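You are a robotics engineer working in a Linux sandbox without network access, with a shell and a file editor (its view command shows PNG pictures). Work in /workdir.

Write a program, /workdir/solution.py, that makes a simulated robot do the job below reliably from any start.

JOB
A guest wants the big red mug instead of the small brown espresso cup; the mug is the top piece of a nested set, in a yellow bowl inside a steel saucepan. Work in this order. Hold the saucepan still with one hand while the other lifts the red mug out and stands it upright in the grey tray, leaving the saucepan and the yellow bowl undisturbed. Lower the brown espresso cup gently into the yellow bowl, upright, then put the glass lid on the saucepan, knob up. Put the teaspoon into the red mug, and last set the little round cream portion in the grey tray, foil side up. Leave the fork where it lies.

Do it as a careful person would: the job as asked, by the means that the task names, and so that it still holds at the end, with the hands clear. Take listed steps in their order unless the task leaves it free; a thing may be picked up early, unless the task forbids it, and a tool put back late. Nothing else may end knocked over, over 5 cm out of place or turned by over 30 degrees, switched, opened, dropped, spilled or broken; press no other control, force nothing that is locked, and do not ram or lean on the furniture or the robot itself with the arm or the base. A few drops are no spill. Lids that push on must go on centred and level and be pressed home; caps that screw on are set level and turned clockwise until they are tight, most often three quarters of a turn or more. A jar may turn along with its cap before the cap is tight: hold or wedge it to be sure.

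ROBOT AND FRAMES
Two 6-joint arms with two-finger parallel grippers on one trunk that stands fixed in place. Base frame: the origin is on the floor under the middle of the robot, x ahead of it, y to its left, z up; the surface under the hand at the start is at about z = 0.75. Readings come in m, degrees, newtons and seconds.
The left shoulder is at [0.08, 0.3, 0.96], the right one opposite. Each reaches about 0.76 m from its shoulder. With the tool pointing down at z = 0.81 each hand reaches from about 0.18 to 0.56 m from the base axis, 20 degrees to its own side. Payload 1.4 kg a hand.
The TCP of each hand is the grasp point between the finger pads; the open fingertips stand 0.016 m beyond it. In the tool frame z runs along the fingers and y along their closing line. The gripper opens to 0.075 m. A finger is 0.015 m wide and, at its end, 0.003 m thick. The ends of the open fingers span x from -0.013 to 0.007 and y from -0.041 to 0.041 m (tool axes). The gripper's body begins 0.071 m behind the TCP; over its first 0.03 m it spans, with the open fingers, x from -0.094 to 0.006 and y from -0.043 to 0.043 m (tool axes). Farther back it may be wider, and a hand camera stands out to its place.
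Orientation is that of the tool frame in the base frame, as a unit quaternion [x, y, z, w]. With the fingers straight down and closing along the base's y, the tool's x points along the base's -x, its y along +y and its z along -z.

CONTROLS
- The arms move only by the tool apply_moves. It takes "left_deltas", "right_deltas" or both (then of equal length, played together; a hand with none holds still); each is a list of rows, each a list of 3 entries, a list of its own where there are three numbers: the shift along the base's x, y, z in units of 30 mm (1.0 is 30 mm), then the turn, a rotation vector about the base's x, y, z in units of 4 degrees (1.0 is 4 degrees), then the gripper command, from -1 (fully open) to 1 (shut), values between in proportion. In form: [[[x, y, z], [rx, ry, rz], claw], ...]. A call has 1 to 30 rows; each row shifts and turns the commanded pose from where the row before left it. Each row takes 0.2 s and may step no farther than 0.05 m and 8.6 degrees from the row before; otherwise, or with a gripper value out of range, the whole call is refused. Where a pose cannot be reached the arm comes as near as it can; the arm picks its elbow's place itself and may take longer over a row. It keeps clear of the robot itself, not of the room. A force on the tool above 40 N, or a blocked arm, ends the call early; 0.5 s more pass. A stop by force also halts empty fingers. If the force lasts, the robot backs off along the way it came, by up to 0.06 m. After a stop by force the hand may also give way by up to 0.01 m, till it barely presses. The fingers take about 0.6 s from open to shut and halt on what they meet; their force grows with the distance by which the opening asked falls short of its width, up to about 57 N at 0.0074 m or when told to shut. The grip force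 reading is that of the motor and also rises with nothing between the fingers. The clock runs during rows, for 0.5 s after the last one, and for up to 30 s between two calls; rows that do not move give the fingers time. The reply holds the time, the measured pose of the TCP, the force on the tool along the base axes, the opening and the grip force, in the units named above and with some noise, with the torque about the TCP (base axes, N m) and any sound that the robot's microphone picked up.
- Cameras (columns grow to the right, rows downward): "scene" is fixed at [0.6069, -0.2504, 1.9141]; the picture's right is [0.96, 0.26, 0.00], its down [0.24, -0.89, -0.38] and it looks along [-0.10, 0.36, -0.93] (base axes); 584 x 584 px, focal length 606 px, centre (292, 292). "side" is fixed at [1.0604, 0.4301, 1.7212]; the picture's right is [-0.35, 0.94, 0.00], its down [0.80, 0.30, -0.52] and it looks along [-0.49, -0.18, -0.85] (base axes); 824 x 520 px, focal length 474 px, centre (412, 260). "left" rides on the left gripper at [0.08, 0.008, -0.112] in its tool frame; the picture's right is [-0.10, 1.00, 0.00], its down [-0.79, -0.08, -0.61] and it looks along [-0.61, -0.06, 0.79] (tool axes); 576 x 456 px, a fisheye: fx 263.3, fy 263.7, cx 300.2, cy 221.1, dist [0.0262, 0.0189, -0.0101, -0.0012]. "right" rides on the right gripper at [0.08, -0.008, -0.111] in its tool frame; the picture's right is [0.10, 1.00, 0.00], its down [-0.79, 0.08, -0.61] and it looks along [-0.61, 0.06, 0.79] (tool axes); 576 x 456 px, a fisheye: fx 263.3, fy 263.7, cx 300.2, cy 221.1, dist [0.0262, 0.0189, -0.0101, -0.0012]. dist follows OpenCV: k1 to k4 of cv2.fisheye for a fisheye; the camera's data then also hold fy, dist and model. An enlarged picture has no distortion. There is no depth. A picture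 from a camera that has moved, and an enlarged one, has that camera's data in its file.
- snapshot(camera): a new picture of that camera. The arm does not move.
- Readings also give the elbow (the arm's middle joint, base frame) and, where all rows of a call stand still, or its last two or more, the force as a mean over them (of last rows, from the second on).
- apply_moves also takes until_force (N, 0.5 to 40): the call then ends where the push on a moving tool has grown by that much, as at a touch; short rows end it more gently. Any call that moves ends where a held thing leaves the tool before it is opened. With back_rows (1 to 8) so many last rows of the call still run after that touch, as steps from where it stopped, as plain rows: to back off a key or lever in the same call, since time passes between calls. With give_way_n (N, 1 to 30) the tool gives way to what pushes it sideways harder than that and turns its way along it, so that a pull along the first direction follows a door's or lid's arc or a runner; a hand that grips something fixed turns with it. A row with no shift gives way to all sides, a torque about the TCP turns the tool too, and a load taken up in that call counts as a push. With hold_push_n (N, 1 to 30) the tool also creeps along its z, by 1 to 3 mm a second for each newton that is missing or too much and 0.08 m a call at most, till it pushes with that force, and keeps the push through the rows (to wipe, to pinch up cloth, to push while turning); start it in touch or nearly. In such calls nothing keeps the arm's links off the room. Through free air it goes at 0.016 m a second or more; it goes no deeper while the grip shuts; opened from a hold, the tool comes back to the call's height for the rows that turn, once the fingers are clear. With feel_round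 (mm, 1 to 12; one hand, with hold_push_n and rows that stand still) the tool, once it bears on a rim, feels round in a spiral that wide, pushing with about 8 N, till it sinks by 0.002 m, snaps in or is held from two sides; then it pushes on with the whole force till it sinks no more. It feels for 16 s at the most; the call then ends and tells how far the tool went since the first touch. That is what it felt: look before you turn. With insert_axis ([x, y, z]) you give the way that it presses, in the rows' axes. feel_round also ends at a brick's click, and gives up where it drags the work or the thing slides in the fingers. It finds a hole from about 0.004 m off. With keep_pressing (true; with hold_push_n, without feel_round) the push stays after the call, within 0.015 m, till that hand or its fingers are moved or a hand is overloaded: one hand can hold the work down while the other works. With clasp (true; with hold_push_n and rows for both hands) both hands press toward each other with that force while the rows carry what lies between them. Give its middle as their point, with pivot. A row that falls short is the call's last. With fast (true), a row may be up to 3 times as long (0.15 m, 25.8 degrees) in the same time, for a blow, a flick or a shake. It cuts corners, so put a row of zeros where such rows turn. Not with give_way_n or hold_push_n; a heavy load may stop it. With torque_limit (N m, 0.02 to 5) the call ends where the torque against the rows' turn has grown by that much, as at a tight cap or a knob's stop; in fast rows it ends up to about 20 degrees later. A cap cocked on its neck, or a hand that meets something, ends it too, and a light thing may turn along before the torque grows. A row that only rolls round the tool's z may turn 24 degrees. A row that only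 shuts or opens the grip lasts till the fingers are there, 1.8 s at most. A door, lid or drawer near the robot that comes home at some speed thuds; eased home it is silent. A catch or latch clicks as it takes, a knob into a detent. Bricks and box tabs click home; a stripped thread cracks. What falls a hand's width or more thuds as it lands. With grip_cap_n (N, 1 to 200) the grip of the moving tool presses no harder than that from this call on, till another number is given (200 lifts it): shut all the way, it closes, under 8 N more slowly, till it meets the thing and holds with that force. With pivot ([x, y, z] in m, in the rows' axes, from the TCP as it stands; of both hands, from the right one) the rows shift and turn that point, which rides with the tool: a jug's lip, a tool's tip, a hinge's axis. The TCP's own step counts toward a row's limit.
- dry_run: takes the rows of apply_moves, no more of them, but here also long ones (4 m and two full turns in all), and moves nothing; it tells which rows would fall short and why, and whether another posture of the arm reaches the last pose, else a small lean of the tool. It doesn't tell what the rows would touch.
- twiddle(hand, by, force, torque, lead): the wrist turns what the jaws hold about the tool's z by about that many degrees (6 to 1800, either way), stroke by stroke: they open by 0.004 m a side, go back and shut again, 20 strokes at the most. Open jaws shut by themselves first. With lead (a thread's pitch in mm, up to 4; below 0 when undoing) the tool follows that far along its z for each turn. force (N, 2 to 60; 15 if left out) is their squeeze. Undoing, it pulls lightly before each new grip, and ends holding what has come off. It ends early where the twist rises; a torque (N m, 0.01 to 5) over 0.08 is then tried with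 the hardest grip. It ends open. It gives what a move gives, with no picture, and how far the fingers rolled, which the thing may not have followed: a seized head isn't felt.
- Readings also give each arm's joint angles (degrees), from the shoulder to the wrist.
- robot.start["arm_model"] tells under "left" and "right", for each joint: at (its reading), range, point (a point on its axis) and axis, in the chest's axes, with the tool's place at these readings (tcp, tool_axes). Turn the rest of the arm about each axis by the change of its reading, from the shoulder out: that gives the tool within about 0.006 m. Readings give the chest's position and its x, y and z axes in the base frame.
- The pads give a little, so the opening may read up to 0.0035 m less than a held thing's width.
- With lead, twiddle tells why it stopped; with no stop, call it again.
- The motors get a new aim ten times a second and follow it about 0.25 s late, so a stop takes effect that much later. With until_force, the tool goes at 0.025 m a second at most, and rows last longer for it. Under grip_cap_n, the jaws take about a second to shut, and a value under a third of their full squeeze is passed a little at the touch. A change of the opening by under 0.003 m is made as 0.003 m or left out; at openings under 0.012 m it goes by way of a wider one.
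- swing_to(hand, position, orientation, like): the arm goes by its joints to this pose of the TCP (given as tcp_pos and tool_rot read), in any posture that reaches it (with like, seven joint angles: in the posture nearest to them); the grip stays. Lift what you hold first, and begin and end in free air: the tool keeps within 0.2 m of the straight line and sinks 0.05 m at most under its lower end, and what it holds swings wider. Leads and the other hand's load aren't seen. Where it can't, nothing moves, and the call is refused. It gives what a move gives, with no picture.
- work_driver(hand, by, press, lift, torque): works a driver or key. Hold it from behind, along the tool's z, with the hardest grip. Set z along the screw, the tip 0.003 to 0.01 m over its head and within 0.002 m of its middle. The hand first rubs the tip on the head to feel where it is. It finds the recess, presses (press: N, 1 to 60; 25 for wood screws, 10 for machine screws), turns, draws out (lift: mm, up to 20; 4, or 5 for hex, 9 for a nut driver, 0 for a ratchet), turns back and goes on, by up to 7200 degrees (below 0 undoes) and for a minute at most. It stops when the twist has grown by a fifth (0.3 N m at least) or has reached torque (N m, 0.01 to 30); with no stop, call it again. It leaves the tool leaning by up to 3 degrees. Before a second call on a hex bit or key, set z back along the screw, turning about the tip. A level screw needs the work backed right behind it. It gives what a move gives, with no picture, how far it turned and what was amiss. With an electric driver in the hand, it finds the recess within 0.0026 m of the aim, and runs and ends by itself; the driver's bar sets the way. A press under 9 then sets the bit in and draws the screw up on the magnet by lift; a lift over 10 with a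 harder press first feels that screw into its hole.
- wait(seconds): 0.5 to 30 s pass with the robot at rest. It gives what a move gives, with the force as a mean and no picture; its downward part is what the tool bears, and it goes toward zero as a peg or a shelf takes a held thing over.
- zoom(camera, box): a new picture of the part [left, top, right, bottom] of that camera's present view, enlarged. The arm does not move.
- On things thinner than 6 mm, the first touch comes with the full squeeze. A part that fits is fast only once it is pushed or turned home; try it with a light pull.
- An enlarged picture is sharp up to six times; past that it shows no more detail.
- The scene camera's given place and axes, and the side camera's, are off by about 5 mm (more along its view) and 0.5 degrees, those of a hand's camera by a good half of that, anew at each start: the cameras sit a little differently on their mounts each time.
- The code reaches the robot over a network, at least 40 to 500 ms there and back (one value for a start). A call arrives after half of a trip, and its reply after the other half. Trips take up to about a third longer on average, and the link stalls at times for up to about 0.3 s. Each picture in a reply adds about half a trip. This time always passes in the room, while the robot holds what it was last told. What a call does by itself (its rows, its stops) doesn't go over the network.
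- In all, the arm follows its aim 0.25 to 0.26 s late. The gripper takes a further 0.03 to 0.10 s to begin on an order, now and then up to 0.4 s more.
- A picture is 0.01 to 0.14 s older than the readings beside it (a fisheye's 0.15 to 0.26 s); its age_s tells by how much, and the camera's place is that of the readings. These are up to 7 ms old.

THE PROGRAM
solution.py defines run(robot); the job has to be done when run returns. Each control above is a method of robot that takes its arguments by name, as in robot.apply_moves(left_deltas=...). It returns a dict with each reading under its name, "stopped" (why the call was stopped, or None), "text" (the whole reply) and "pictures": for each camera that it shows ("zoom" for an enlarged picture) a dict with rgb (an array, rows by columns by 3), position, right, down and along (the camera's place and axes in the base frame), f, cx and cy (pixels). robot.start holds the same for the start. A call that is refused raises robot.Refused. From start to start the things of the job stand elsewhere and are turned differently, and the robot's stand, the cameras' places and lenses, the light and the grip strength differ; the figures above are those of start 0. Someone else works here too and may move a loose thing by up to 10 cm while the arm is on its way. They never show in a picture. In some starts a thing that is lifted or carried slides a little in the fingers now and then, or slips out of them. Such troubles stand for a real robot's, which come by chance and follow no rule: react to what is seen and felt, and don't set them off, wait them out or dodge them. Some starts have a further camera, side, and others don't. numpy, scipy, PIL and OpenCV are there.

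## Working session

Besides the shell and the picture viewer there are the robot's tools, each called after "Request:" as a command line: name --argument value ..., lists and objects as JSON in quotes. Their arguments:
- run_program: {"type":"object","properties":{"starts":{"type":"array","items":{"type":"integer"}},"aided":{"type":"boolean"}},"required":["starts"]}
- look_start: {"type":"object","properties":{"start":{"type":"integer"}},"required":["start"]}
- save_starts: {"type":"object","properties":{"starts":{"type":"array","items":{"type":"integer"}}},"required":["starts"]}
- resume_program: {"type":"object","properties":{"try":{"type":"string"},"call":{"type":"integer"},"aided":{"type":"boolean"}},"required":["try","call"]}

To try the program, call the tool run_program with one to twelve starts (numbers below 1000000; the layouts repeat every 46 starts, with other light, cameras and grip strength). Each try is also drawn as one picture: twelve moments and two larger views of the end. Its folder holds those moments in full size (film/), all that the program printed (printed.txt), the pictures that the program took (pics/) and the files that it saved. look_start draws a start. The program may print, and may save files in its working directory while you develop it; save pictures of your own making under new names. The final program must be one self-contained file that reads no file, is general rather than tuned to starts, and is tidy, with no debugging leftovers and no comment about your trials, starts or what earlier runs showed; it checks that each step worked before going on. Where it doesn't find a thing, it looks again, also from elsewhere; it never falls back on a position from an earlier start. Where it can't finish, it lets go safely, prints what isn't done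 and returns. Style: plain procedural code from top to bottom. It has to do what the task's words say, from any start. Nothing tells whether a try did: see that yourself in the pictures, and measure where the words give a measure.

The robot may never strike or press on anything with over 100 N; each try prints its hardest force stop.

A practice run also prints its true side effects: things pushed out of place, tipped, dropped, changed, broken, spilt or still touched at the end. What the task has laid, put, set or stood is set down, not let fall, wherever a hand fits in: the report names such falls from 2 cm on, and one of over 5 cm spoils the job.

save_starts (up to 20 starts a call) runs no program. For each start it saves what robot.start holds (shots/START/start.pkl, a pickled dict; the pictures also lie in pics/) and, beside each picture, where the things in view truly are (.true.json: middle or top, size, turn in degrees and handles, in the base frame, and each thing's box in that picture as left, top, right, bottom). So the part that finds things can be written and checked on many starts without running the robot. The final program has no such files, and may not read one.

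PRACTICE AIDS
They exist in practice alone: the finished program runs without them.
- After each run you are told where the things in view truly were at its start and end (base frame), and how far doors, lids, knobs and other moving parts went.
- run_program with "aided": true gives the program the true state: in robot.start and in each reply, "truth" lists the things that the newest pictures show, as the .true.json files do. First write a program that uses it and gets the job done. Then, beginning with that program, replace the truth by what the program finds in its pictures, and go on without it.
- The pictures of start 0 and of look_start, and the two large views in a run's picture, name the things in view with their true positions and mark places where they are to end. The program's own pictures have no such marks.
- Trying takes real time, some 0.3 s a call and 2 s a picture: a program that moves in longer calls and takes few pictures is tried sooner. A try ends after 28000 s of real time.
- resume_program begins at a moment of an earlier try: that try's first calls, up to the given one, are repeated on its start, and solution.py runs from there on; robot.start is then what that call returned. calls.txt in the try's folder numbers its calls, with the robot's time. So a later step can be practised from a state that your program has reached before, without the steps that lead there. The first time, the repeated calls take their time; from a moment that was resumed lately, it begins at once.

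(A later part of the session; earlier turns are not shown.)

```bash
cd /workdir/dev; wc -l *.py; cat p1_base.py p2_move.py
```

```text
    6 build.py
   49 dbg.py
   11 env.py
   14 grid.py
   74 gt.py
   72 kin.py
   67 lib.py
    2 logs.py
    9 mont.py
   67 mot0.py
  142 p1_base.py
  116 p2_move.py
  193 p3_see.py
  138 p3b_find.py
  139 p4_plan.py
   56 p5_grips.py
   15 tab.py
   37 x_dry.py
 1207 total
"""Swap the red mug for the espresso cup in the nested set, then serve spoon and cream.

The fixed cameras find the things; each hand's own camera then guides the last centimetres.
Poses are 4 x 4 matrices in the base frame, lengths are in metres.
"""
import cv2
import numpy as np
from scipy.spatial.transform import Rotation

TABLE = 0.75
OPEN = 0.075
SIDE = {'left': 1, 'right': -1}

NOW = {}       # the newest readings
HAND = {}      # what is known of each hand: its aim, its errors, what it holds
THING = {}     # pose of each thing that has been found
ROBOT = None


class Trouble(Exception):
    """A step went wrong and has to be begun again."""


# ---------------------------------------------------------------- geometry

def shift(x=0., y=0., z=0.):
    x, y, z = np.broadcast_arrays(x, y, z)
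    T = np.tile(np.eye(4), x.shape + (1, 1))
    T[..., :3, 3] = np.stack([x, y, z], -1)
    return T


def turn(vector):
    vector = np.asarray(vector, float)
    T = np.tile(np.eye(4), vector.shape[:-1] + (1, 1))
    T[..., :3, :3] = Rotation.from_rotvec(vector.reshape(-1, 3)).as_matrix().reshape(vector.shape + (3,))
    return T


def spin(axis, degrees):
    return turn(np.multiply.outer(np.radians(degrees), np.eye(3)['xyz'.index(axis)]))


def nudge(T, by):
    """T shifted by the first three numbers and turned about its own origin by the last three."""
    by = np.asarray(by, float)
    moved = turn(by[..., 3:]) @ T
    moved[..., :3, 3] = T[..., :3, 3] + by[..., :3]
    return moved


def gap(A, B):
    """The six numbers that nudge A to B."""
    R = B[..., :3, :3] @ np.swapaxes(A[..., :3, :3], -1, -2)
    vector = Rotation.from_matrix(R.reshape(-1, 3, 3)).as_rotvec().reshape(R.shape[:-1])
    return np.concatenate([B[..., :3, 3] - A[..., :3, 3], vector], -1)


def apply(T, points):
    return points @ np.swapaxes(T[..., :3, :3], -1, -2) + T[..., None, :3, 3]


def length(v):
    return np.linalg.norm(v, axis=-1)


def tilt(T):
    return np.degrees(np.arccos(np.clip(T[..., 2, 2], -1, 1)))


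def heading(T):
    return np.degrees(np.arctan2(T[..., 1, 0], T[..., 0, 0]))


def levelled(T):
    axis = np.cross(T[..., :3, 2], [0, 0, 1])
    axis = axis * (np.radians(tilt(T)) / (length(axis) + 1e-12))[..., None]
    return nudge(T, np.concatenate([0 * axis, axis], -1))


def combos(*values):
    return [v.ravel() for v in np.meshgrid(*values, indexing='ij')]


def ring(radius, z, count=40):
    a = np.arange(count) * 2 * np.pi / count
    return np.c_[radius * np.cos(a), radius * np.sin(a), np.full(count, z)]


def pointing(towards, pitch):
    """Tool axes with the fingers swung from straight down by pitch toward a compass direction."""
    return spin('z', towards) @ spin('y', 180 - np.asarray(pitch, float))


# ---------------------------------------------------------------- arm model
# Joints: bearing, shoulder, elbow, wrist pitch, wrist yaw, roll.

SHOULDER_OUT, UPPER_ARM, FOREARM, WRIST = .02, .264, .2522, .074
WRIST_TO_TCP = np.array([.044, 0, .1664])
LOWEST = np.radians([-140, -88, 6, -74.2, -88, -118])
HIGHEST = np.radians([140, 118, 161, 101.8, 88, 118])


def arm_base(hand):
    return np.array([.06, .3 * SIDE[hand], .96])


def arm_points(hand, q):
    """Shoulder, elbow, wrist joint and wrist centre."""
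    lean = np.cumsum(q[..., 1:4], -1)
    links = np.array([UPPER_ARM, FOREARM, WRIST])
    zero = 0 * lean[..., :1]
    out = SHOULDER_OUT + np.cumsum(np.concatenate([zero, links * np.sin(lean)], -1), -1)
    up = np.cumsum(np.concatenate([zero, links * np.cos(lean)], -1), -1)
    return arm_base(hand) + np.stack([out * np.cos(q[..., :1]), out * np.sin(q[..., :1]), up], -1)


def forward(hand, q):
    d = np.degrees(q)
    T = spin('z', d[..., 0]) @ spin('y', d[..., 1:4].sum(-1)) @ spin('x', d[..., 4]) @ spin('z', d[..., 5])
    T[..., :3, 3] = arm_points(hand, q)[..., 3, :] + T[..., :3, :3] @ WRIST_TO_TCP
    return T


def inverse(hand, T):
    """Joint angles for tool poses, and how far (radians) they are from the nearest limit."""
    R = T[..., :3, :3]
    centre = T[..., :3, 3] - R @ WRIST_TO_TCP - arm_base(hand)
    bearing = np.arctan2(centre[..., 1], centre[..., 0])
    c, s = np.cos(bearing)[..., None], np.sin(bearing)[..., None]
    ahead, across = c * R[..., 0, :] + s * R[..., 1, :], c * R[..., 1, :] - s * R[..., 0, :]
    lean = np.arctan2(ahead[..., 2], R[..., 2, 2]) % (2 * np.pi)
    out = length(centre[..., :2]) - SHOULDER_OUT - WRIST * np.sin(lean)
    up = centre[..., 2] - WRIST * np.cos(lean)
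    cosine = (out ** 2 + up ** 2 - UPPER_ARM ** 2 - FOREARM ** 2) / (2 * UPPER_ARM * FOREARM)
    elbow = np.arccos(np.clip(cosine, -1, np.cos(LOWEST[2])))
    shoulder = np.arctan2(out, up) - np.arctan2(FOREARM * np.sin(elbow), UPPER_ARM + FOREARM * np.cos(elbow))
    q = np.stack([bearing, shoulder, elbow, lean - shoulder - elbow, -np.arcsin(np.clip(across[..., 2], -1, 1)),
                  np.arctan2(across[..., 0], across[..., 1])], -1)
    spare = np.minimum(q - LOWEST, HIGHEST - q)
    spare[..., 2] = np.minimum(HIGHEST[2] - elbow, 2 * (np.cos(LOWEST[2]) - cosine))
    return q, spare.min(-1)


# ---------------------------------------------------------------- moving
# The joints are soft and stick, so the aim leads each joint by its friction and by the sag of the load.

SOFTNESS = np.array([0, 1 / 80, 1 / 80, 1 / 40, 0, 0])    # radians per N m


def call(control, **arguments):
    reply = getattr(ROBOT, control)(**arguments)
    NOW.update(reply)
    dbg_call(control, arguments, reply)  # DBG
    return reply


def reading(hand):
    T = shift(*NOW[hand + '_tcp_pos'])
    T[:3, :3] = Rotation.from_quat(NOW[hand + '_tool_rot']).as_matrix()
    return T


def tool(hand):
    """The tool's pose, corrected by what its camera has shown."""
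    return shift(z=HAND[hand]['rise']) @ reading(hand) @ HAND[hand]['twist']


def as_read(hand, T):
    return shift(z=-HAND[hand]['rise']) @ T @ HAND[hand]['twist'].T


def opening(hand):
    return NOW[hand + '_gripper_width']


def wake(hand):
    HAND[hand] = dict(aim=reading(hand), bias=np.zeros(6), way=np.zeros(6), claw=-1., load=0.,
                      rise=0., twist=np.eye(4), mount=np.eye(4), holds=None, grip=None)


def lead(hand, q, way, load):
    """How far each joint's aim must lie beyond the angle that it is to reach."""
    out = length(arm_points(hand, q)[..., :2] - arm_base(hand)[:2])
    reach = length(forward(hand, q)[..., :2, 3] - arm_base(hand)[:2])
    friction = np.radians([.17, .3, .25, .17, .25, .22]) + np.multiply.outer(reach, np.radians([0, .65, 0, 0, 0, 0]))
    lever = np.zeros_like(q)
    lever[..., 1:4] = reach[..., None] - out[..., :3]
    return friction * way - SOFTNESS * lever * np.asarray(load)[..., None]


def drive(hand, path, free=True, load=None, **options):
    """Play a path, one pose a row. In free air the error that is left goes into the next aim."""
    h = HAND[hand]
    wanted = as_read(hand, path)
    q = np.clip(inverse(hand, wanted)[0], LOWEST, HIGHEST)
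    last = inverse(hand, reading(hand))[0]
    ways = []
    for k in range(len(q)):
        ahead = q[min(k + 1, len(q) - 1)] - last
        moving = np.abs(ahead) > 8e-4
        h['way'] = np.where(moving, np.sign(ahead), h['way'])
        last = np.where(moving, q[k], last)
        ways.append(h['way'])
    loads = np.linspace(h['load'], h['load'] if load is None else load, len(q) + 1)[1:]
    h['load'] = loads[-1]
    biased = np.clip(inverse(hand, nudge(wanted, h['bias']))[0], LOWEST, HIGHEST)
    rows = []
    for aim in forward(hand, np.clip(biased + lead(hand, q, np.array(ways), loads), LOWEST, HIGHEST)):
        step = gap(h['aim'], aim)
        parts = int(max(length(step[:3]) / .048, length(step[3:]) / .145)) + 1
        rows += [[(step[:3] / parts / .03).tolist(), (np.degrees(step[3:]) / parts / 4).tolist(), h['claw']]] * parts
        h['aim'] = aim
    for first in range(0, len(rows), 30):
        reply = call('apply_moves', **{hand + '_deltas': rows[first:first + 30]}, **options)
        if reply['stopped'] or any('out of reach' in key for key in reply):
            h.update(aim=reading(hand), bias=np.zeros(6))
            if reply['stopped']:
                h['way'] = np.zeros(6)
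                raise Trouble(reply['stopped'])
            h['aim'] = forward(hand, inverse(hand, reading(hand))[0] + lead(hand, q[-1], h['way'], h['load']))
            return
    miss = gap(reading(hand), forward(hand, q[-1]))
    dbg_drive(hand, len(rows), miss, free)  # DBG
    if free:
        h['bias'] = np.clip(h['bias'] + miss, [-.03] * 3 + [-.08] * 3, [.03] * 3 + [.08] * 3)


def eased(distance, angle, step):
    """Fractions of a move, row by row, that begin and end slowly."""
    rows = int(np.ceil(1.4 * max(distance / step, angle / (4 * step)))) + 1
    return .5 - .5 * np.cos(np.pi * np.arange(1, rows + 1) / rows)


def line(start, end, step):
    whole = gap(start, end)
    return nudge(start, np.outer(eased(length(whole[:3]), length(whole[3:]), step), whole))


def settle(hand, target, within):
    for _ in range(4):
        miss = gap(tool(hand), target)
        if length(miss[:3]) < within and length(miss[3:]) < 15 * within:
            return
        drive(hand, line(tool(hand), target, .006))


def glide(hand, target, step=.012, within=.002):
    """Go straight to a pose through free air."""
    drive(hand, line(tool(hand), target, step))
    settle(hand, target, within)


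def set_jaws(hand, width, force=200):
    h = HAND[hand]
    h['claw'] = float(np.clip(1 - 2 * width / OPEN, -1, 1))
    call('apply_moves', **{hand + '_deltas': [[[0, 0, 0], [0, 0, 0], h['claw']]]}, grip_cap_n=force)
    dbg('jaws', hand, width, opening(hand), NOW[hand + '_grasp_force'])  # DBG
```

```bash
cd /workdir/dev; cat p3_see.py p3b_find.py
```

```text
# ---------------------------------------------------------------- fitting outlines to pictures
# Each thing's frame has its origin on its underside and its x along its handle (the spoon's: toward its bowl).
# A shape is a list of parts. A part is a set of points, whose outline in the picture is an edge of a given tone.

TONES = {'dark': (-.33, -.33, -.33), 'red': (1, -1.2, 0), 'grey': (-.8, 0, 1), 'yellow': (.4, .6, -1.3), 'any': None}


def part(points, tone, solid=True, keep=lambda p: p[:, 0] < 9):
    return np.array(points, float), tone, solid, keep


def mirrored(half):
    return np.r_[half, np.array(half)[::-1] * [1, -1, 1]]


def rings(*profile):
    return np.concatenate([ring(radius, z) for radius, z in profile])


def rectangle(x, y, z):
    return mirrored([(x, y - .006, z), (x - .006, y, z), (.006 - x, y, z), (-x, y - .006, z)])


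FINGER = np.array([(-.04, .0375, -.034), (-.022, .0375, -.004), (-.008, .0375, .0095), (.004, .0375, .012),
                   (.004, .0405, .0158), (.004, .042, .011), (.004, .0437, .004), (.004, .0455, -.005),
                   (.004, .048, -.013), (.004, .051, -.021), (.004, .056, -.032), (.004, .0595, -.042),
                   (.004, .063, -.056)])
PAN_HANDLE = mirrored([(.1, .0085, .078), (.15, .01, .083), (.2, .0113, .087), (.243, .012, .092), (.252, .008, .093),
                       (.256, .002, .093)])
SPOON_HANDLE = mirrored([(.023, .003, .005), (-.0595, .0075, .002), (-.0645, .0035, .002)])
SHAPES = {
    'fingers': [part(FINGER * [1, side, 1], 'dark', False, lambda p: (p[:, 0] > .003) | (np.abs(p[:, 0] + .022) < .008))
                for side in (1, -1)],
    'pan': [part(ring(.0885, .0915), 'any'), part(PAN_HANDLE, 'any', False, lambda p: p[:, 0] > .115)],
    'bowl': [part(ring(.068, .06), 'any')],
    'mug': [part(rings((.0396, .094), (.0396, .05)), 'red', keep=lambda p: p[:, 2] > .066),
            part(ring(.0358, .095), 'any')],
    'cup': [part(ring(.032, .0595), 'dark'), part(ring(.029, .06), 'dark')],
    'lid': [part(ring(.09, .008), 'any'),
            part(rings((.012, .058), (.018, .056), (.0205, .052), (.0195, .048), (.01, .042)), 'dark',
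                 keep=lambda p: p[:, 2] > .045)],
    'cream': [part(rings((.0208, .019), (.0145, .001)), 'dark')],
    'spoon': [part(SPOON_HANDLE, 'any', False, lambda p: p[:, 0] < .018),
              part(ring(1, .008) * [.0205, .0135, 1] + [.044, 0, 0], 'any')],
    'tray': [part(rectangle(.102, .1125, .028), 'grey')],
}


def as_view(picture):
    """A picture with its camera's pose and lens."""
    T = shift(*picture['position'])
    T[:3, :3] = Rotation.from_matrix(np.c_[picture['right'], picture['down'], picture['along']]).as_matrix()
    rgb = np.asarray(picture['rgb'], np.float32)
    return dict(T=T, rgb=rgb, focal=np.array([picture['f'], picture.get('fy', picture['f'])]),
                centre=np.array([picture['cx'], picture['cy']]) - .5, seen=np.ones(rgb.shape[:2], np.uint8),
                dist=picture['dist'] if picture.get('model') == 'fisheye' else None)


def project(view, points):
    local = (points - view['T'][:3, 3]) @ view['T'][:3, :3]
    if view['dist'] is None:
        return view['centre'] + view['focal'] * local[..., :2] / np.maximum(local[..., 2:], 1e-3)
    off = np.hypot(local[..., :1], local[..., 1:2]) + 1e-9
    angle = np.arctan2(off, local[..., 2:])
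    bent = angle * np.polyval([*view['dist'][::-1], 1], np.minimum(angle * angle, 1.6))
    return view['centre'] + view['focal'] * local[..., :2] * (bent / off)


def sample(image, pixels):
    pixels = np.clip(pixels, -9, 9999).astype(np.float32)
    return cv2.remap(image, pixels[..., 0], pixels[..., 1], cv2.INTER_LINEAR)


def outline(points, eye):
    """The points that bound a convex solid as seen from eye, in order."""
    ahead = points.mean(0) - eye
    flat = (points - eye) @ np.linalg.svd(ahead[None])[2][1:].T / ((points - eye) @ ahead)[:, None]
    return points[cv2.convexHull(flat.astype(np.float32), returnPoints=False)[:, 0]]


def spaced(corners, spacing):
    loop = np.r_[corners, corners[:1]]
    run = np.r_[0, np.cumsum(length(np.diff(loop, axis=0)))]
    return np.stack([np.interp(np.arange(0, run[-1], spacing), run, axis) for axis in loop.T], -1)


def hide(view, T, points):
    """Mark what a convex solid covers in the picture."""
    edge = spaced(outline(apply(T, points), view['T'][:3, 3]), .005)
    edge = [np.clip(project(view, edge), -3000, 3000).astype(np.int32)]
    cv2.fillPoly(view['seen'], edge, 0)
    cv2.polylines(view['seen'], edge, True, 0, 7)


def trace(view, name, T, count):
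    """About count points on the shape's outline, with their outward normals in the picture and their tones."""
    eye = apply(np.linalg.inv(T), view['T'][None, :3, 3])[0]
    loops = [outline(points, eye) if solid else points for points, _, solid, _ in SHAPES[name]]
    found = []
    for loop, (_, tone, _, keep) in zip(loops, SHAPES[name]):
        points = spaced(loop, length(loop - np.roll(loop, 1, 0)).sum() * len(loops) / count)
        pixels = project(view, apply(T, points))
        along = np.roll(pixels, -1, 0) - np.roll(pixels, 1, 0)
        normals = along[:, ::-1] * [1, -1] / (length(along)[:, None] + 1e-9)
        normals *= np.sign(((pixels - pixels.mean(0)) * normals).sum())
        found.append((points[keep(points)], normals[keep(points)], np.full(keep(points).sum(), tone)))
    return [np.concatenate(column) for column in zip(*found)]


def contrast(step, tone):
    """How much a change of colour, from outside to inside, looks like an edge of this tone."""
    if TONES[tone] is not None:
        return np.maximum(step @ np.float32(TONES[tone]), 0)
    mean = step.mean(-1, keepdims=True)
    return np.sqrt(mean[..., 0] ** 2 + 2 * ((step - mean) ** 2).sum(-1))


def edge_maps(view, tones, directions):
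    """For each tone and each of 16 outward directions, how clear an edge there is at each pixel."""
    smooth = cv2.GaussianBlur(view['rgb'], (0, 0), 1.)
    level = smooth.mean(-1, keepdims=True) + 25
    dx, dy = (cv2.Sobel(smooth, -1, *order) / (-3 * level) for order in ((1, 0), (0, 1)))
    maps = {}
    for tone, k in set(zip(tones, directions)):
        c, s = float(np.cos(k * np.pi / 8)), float(np.sin(k * np.pi / 8))
        clear = np.maximum(contrast(c * dx + s * dy, tone) - contrast(s * dx - c * dy, 'any'), 0)
        maps[tone, k] = clear / (clear + .08)
    return maps


def sensitivity(view, T, points, normals, sigma):
    """Pixels that each outline point moves outward for one sigma of each of the pose's six numbers."""
    moved = project(view, apply(nudge(T, np.diag(sigma) * .01), points)) - project(view, apply(T, points))
    return (moved * normals).sum(-1).T * 100


def search(view, name, guess, sigma):
    """The likeliest offsets (in sigmas) from the guess, found by trying many and improving the best."""
    points, normals, tones = trace(view, name, guess, 90)
    directions = np.round(np.arctan2(normals[:, 1], normals[:, 0]) * 8 / np.pi).astype(int) % 16
    maps = edge_maps(view, tones, directions)
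    J = sensitivity(view, guess, points, normals, sigma)
    chance = np.random.default_rng(0)
    crowd = np.r_[np.zeros((1, 6)), chance.normal(size=(9000, 6))][:, None]
    for blur, stride in ((4, 5), (3, 3), (2, 2), (1, 1.2), (1, 0)):
        pixels = project(view, apply(nudge(guess, crowd.reshape(-1, 6) * sigma), points))
        seen = sample(view['seen'], pixels)
        score = 0
        for (tone, k), clear in maps.items():
            these = (tones == tone) & (directions == k)
            spread = cv2.blur(cv2.dilate(clear, np.ones((2 * blur - 1,) * 2)), (2 * blur - 1,) * 2)
            score = score + (sample(spread, pixels[:, these]) * seen[:, these]).sum(1)
        score = (score + .25 * (1 - seen).sum(1)) / len(points)
        score = score.reshape(crowd.shape[:2]) - .006 * (crowd ** 2).sum(-1)
        best = crowd[np.arange(len(crowd)), score.argmax(1)][np.argsort(-score.max(1))[:40]]
        scatter = np.linalg.inv(J.T @ J / len(J) / (stride / 2 + 1e-6) ** 2 + 4 * np.eye(6))
        crowd = best[:, None] + np.r_[np.zeros((1, 6)), chance.normal(size=(50, 6)) @ np.linalg.cholesky(scatter).T]
    return best


def refine(view, name, guess, sigma, offset):
    """Draw the outline onto the nearest edges. Returns the pose and the share of the outline that lies on one."""
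    smooth = cv2.GaussianBlur(view['rgb'], (0, 0), .8)
    across = np.arange(-6, 6.01, .5)
    for reach in (3, 3, 2, 2, 1.5, 1.5, 1.5):
        T = nudge(guess, offset * sigma)
        points, normals, tones = trace(view, name, T, 200)
        pixels = project(view, apply(T, points))[:, None] + normals[:, None] * across[:, None]
        seen = sample(view['seen'], pixels)[:, 6:-6].min(1) > 0
        colours = sample(smooth, pixels)
        steps = (colours[:, :-4] - colours[:, 4:]) / (colours.mean((1, 2), keepdims=True) + 25)
        strength = np.zeros(steps.shape[:2])
        for tone in set(tones):
            strength[tones == tone] = contrast(steps[tones == tone], tone)
        before, here, after = strength[:, :-2], strength[:, 1:-1], strength[:, 2:]
        peaks = (here >= before) & (here > after)
        places = across[3:-3] + .25 * peaks * (before - after) / np.minimum(before - 2 * here + after, -1e-9)
        choice = np.arange(len(points)), (peaks * here * np.exp(-.5 * (places / reach) ** 2)).argmax(1)
        miss, clear = places[choice], (peaks * here)[choice]
        weight = seen * clear / (clear + .05) / (1 + (2 * miss / reach) ** 2) * 80 / len(points)
        J = sensitivity(view, T, points, normals, sigma)
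        offset = offset + np.linalg.solve(J.T * weight @ J + np.eye(6), J.T * weight @ miss - offset)
    good = seen * np.clip(clear / .05, 0, 1) * np.clip(2 - np.abs(miss) / .8, 0, 1)
    dbg_fit(view, name, pixels[:, 12], seen, good, miss)  # DBG
    return nudge(guess, offset * sigma), good.sum() / max(seen.sum(), .4 * len(seen))


def fit(view, name, guess, across, height, lean, yaw):
    """The pose of a shape near a guess that may be off by these amounts (m, m, degrees, degrees), and its quality."""
    sigma = np.r_[across, across, height, np.radians([lean, lean, yaw])]
    return refine(view, name, guess, sigma, search(view, name, guess, sigma)[0])


# ---------------------------------------------------------------- looking with a hand's camera

BULK = {
    'mug': rings((.04, 0), (.04, .095)), 'cup': rings((.024, 0), (.032, .03), (.032, .06)),
    'lid': rings((.021, .03), (.021, .058)), 'cream': rings((.015, 0), (.021, .019)),
    'spoon': mirrored([(-.065, .008, .002), (.065, .014, .008)]),
}
HAS_YAW = ('pan', 'spoon', 'tray')


def hide_hand(view, T, width):
    """Mark what the fingers and the gripper's body cover."""
    for side in (1, -1):
        finger = [(.004, 0, .016), (.004, .003, .016), (-.008, 0, .014), (-.09, 0, -.066), (.004, 0, -.07),
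                  (.004, .026, -.05), (.004, .028, -.07)]
        hide(view, T, (np.array(finger) + [0, width / 2, 0]) * [1, side, 1])
    hide(view, T, np.c_[tuple(combos([-.09, .008], [-.06, .06], [-.062, -.1]))])
    hide(view, T, np.c_[tuple(combos([-.07, -.012], [-.035, .035], [-.1, -.2]))])


def hand_view(hand, picture, but=None):
    """A hand camera's picture, placed by the corrected tool pose, with the hand and what it holds masked."""
    view, h = as_view(picture), HAND[hand]
    view['T'] = tool(hand) @ h['mount'] @ np.linalg.inv(reading(hand)) @ view['T']
    if view['dist'] is not None:
        view['seen'] = cv2.circle(0 * view['seen'], tuple(int(c) for c in view['centre']), 282, 1, -1)
    hide_hand(view, tool(hand), opening(hand))
    if h['holds'] in BULK and h['holds'] != but:
        hide(view, carried(hand), BULK[h['holds']])
    return view


def carried(hand):
    return tool(hand) @ np.linalg.inv(HAND[hand]['grip'])


def gauge_mount(hand, picture):
    """Find how the camera really sits, from the outline of the open fingers."""
    found, quality = fit(as_view(picture), 'fingers', reading(hand), .003, .003, .3, .3)
    dbg('mount', hand, np.round(gap(reading(hand), found)[:3] * 1e3, 1), quality)  # DBG
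    if quality > .6:
        HAND[hand]['mount'] = np.linalg.inv(found) @ reading(hand)
    return quality > .6


def adopt(hand, name, found):
    """Take a found pose: what does not fit the thing's known height and lean is the hand's own error."""
    h, T = HAND[hand], tool(hand)
    level = nudge(T, np.r_[0, 0, 0, np.cross(found[:3, 2], THING[name][:3, 2])])
    found = level @ np.linalg.inv(T) @ found
    rise = THING[name][2, 3] - found[2, 3]
    h['twist'] = h['twist'] @ np.linalg.inv(T) @ level
    h['rise'] += rise
    THING[name] = shift(z=rise) @ found


# ---------------------------------------------------------------- looking with the fixed cameras

PLAN_STEP = .002
PLAN_X, PLAN_Y = np.arange(.12, 1., PLAN_STEP), np.arange(-.55, .78, PLAN_STEP)
TOPS = {'pan': .09, 'mug': .095, 'tray': .02, 'cup': .06, 'lid': .055, 'spoon': .004, 'cream': .019}


def plan_view(view, z):
    """The picture laid flat on the level z, in colours relative to the table's."""
    x, y = np.meshgrid(PLAN_X, PLAN_Y, indexing='ij')
    flat = sample(view['rgb'], project(view, np.stack([x, y, 0 * x + z], -1)))
    middle = flat[(x > .3) & (x < .85) & (np.abs(y - .1) < .4) & (flat.max(-1) > 0)]
    return flat / np.median(middle, 0)


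def ramp(value, low, high):
    return np.clip((value - low) / (high - low), 0, 1).astype(np.float32)


def band(image, inner, outer):
    """Mean of an image over a ring around each pixel."""
    reach = np.arange(-int(outer / PLAN_STEP), int(outer / PLAN_STEP) + 1) * PLAN_STEP
    radius = np.hypot(reach, reach[:, None])
    mask = np.float32((radius >= inner) & (radius <= outer))
    return cv2.filter2D(image, -1, mask / mask.sum())


def best_turned(image, parts, margin, turns):
    """How well a flat shape with a free margin matches at each pixel, and at which of the turns."""
    scores = []
    for yaw in turns:
        mask = np.zeros((101, 101), np.float32)
        for points, *_ in parts:
            corners = (apply(spin('z', yaw), points)[:, 1::-1] / PLAN_STEP + 50) * 16
            cv2.fillPoly(mask, [corners.astype(np.int32)], 1, shift=4)
        around = cv2.dilate(mask, np.ones((margin, margin))) - cv2.dilate(mask, np.ones((3, 3)))
        scores.append(cv2.filter2D(image, -1, mask / mask.sum() - around / around.sum()))
    return np.max(scores, 0), turns[np.argmax(scores, 0)]


def colours(flat):
    """How red, black, brown, grey, yellow, wooden and steely each pixel is, from 0 to 1."""
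    red, green, blue = np.moveaxis(flat + .02, -1, 0)
    light, warm, cool = (red + green + blue) / 3, (red - green) / (red + green), (blue - red) / (blue + red)
    usual = cv2.medianBlur(np.uint8(np.clip(flat * 150, 0, 255)), 17) / np.float32(150) + .02
    greener = green / usual[..., 1] - red / usual[..., 0]
    darker = 1 - light / usual.mean(-1)
    return dict(red=ramp(warm, .25, .4) * ramp(red, .15, .3), black=ramp(light, .6, .35),
                brown=ramp(warm, .06, .16) * ramp(light, .95, .75) * ramp(light, .15, .3),
                grey=ramp(cool, .05, .12) * ramp(light, .35, .5),
                yellow=ramp((green - blue) / (green + blue), .2, .4),
                wood=ramp(light, .55, .75) * ramp(np.abs(warm), .1, .05),
                steel=ramp(greener, .0, .07) * ramp(light, .2, .3) + ramp(darker, .05, .3) * ramp(greener, -.04, .0))


def spot(view, name, z):
    """Poses at which the colours of a picture suggest a thing that stands on the level z, the likeliest first."""
    c = colours(plan_view(view, z + TOPS[name]))
    yaw = np.zeros(c['red'].shape)
    if name == 'mug':
        score = band(c['red'], 0, .04)
    elif name == 'pan':
        score = band(1 - c['wood'], .07, .086) * band(c['wood'], .094, .11) + band(c['yellow'], 0, .07)
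    elif name == 'cup':
        score = band(c['black'], 0, .03) * band(1 - c['black'], .038, .06) * band(1 - c['red'], 0, .03)
    elif name == 'lid':
        score = band(c['black'], 0, .018) * band(1 - c['black'], .024, .04) * band(1 - c['brown'], 0, .018)
    elif name == 'cream':
        score = band(c['brown'], 0, .02) * band(1 - c['brown'], .025, .04) * band(1 - c['red'], 0, .04)
    elif name == 'tray':
        score = band(c['grey'], 0, .115) - band(c['grey'], .16, .18)
    else:
        score, yaw = best_turned(c['steel'], SHAPES[name], 11, np.arange(0, 360, 8))
    poses = []
    for _ in range(4):
        i, j = np.unravel_index(score.argmax(), score.shape)
        poses.append(shift(PLAN_X[i], PLAN_Y[j], z) @ spin('z', yaw[i, j]))
        dbg_spot(score[i, j])  # DBG
        score[np.hypot(PLAN_X[:, None] - PLAN_X[i], PLAN_Y - PLAN_Y[j]) < .04] = -9
    return poses
```

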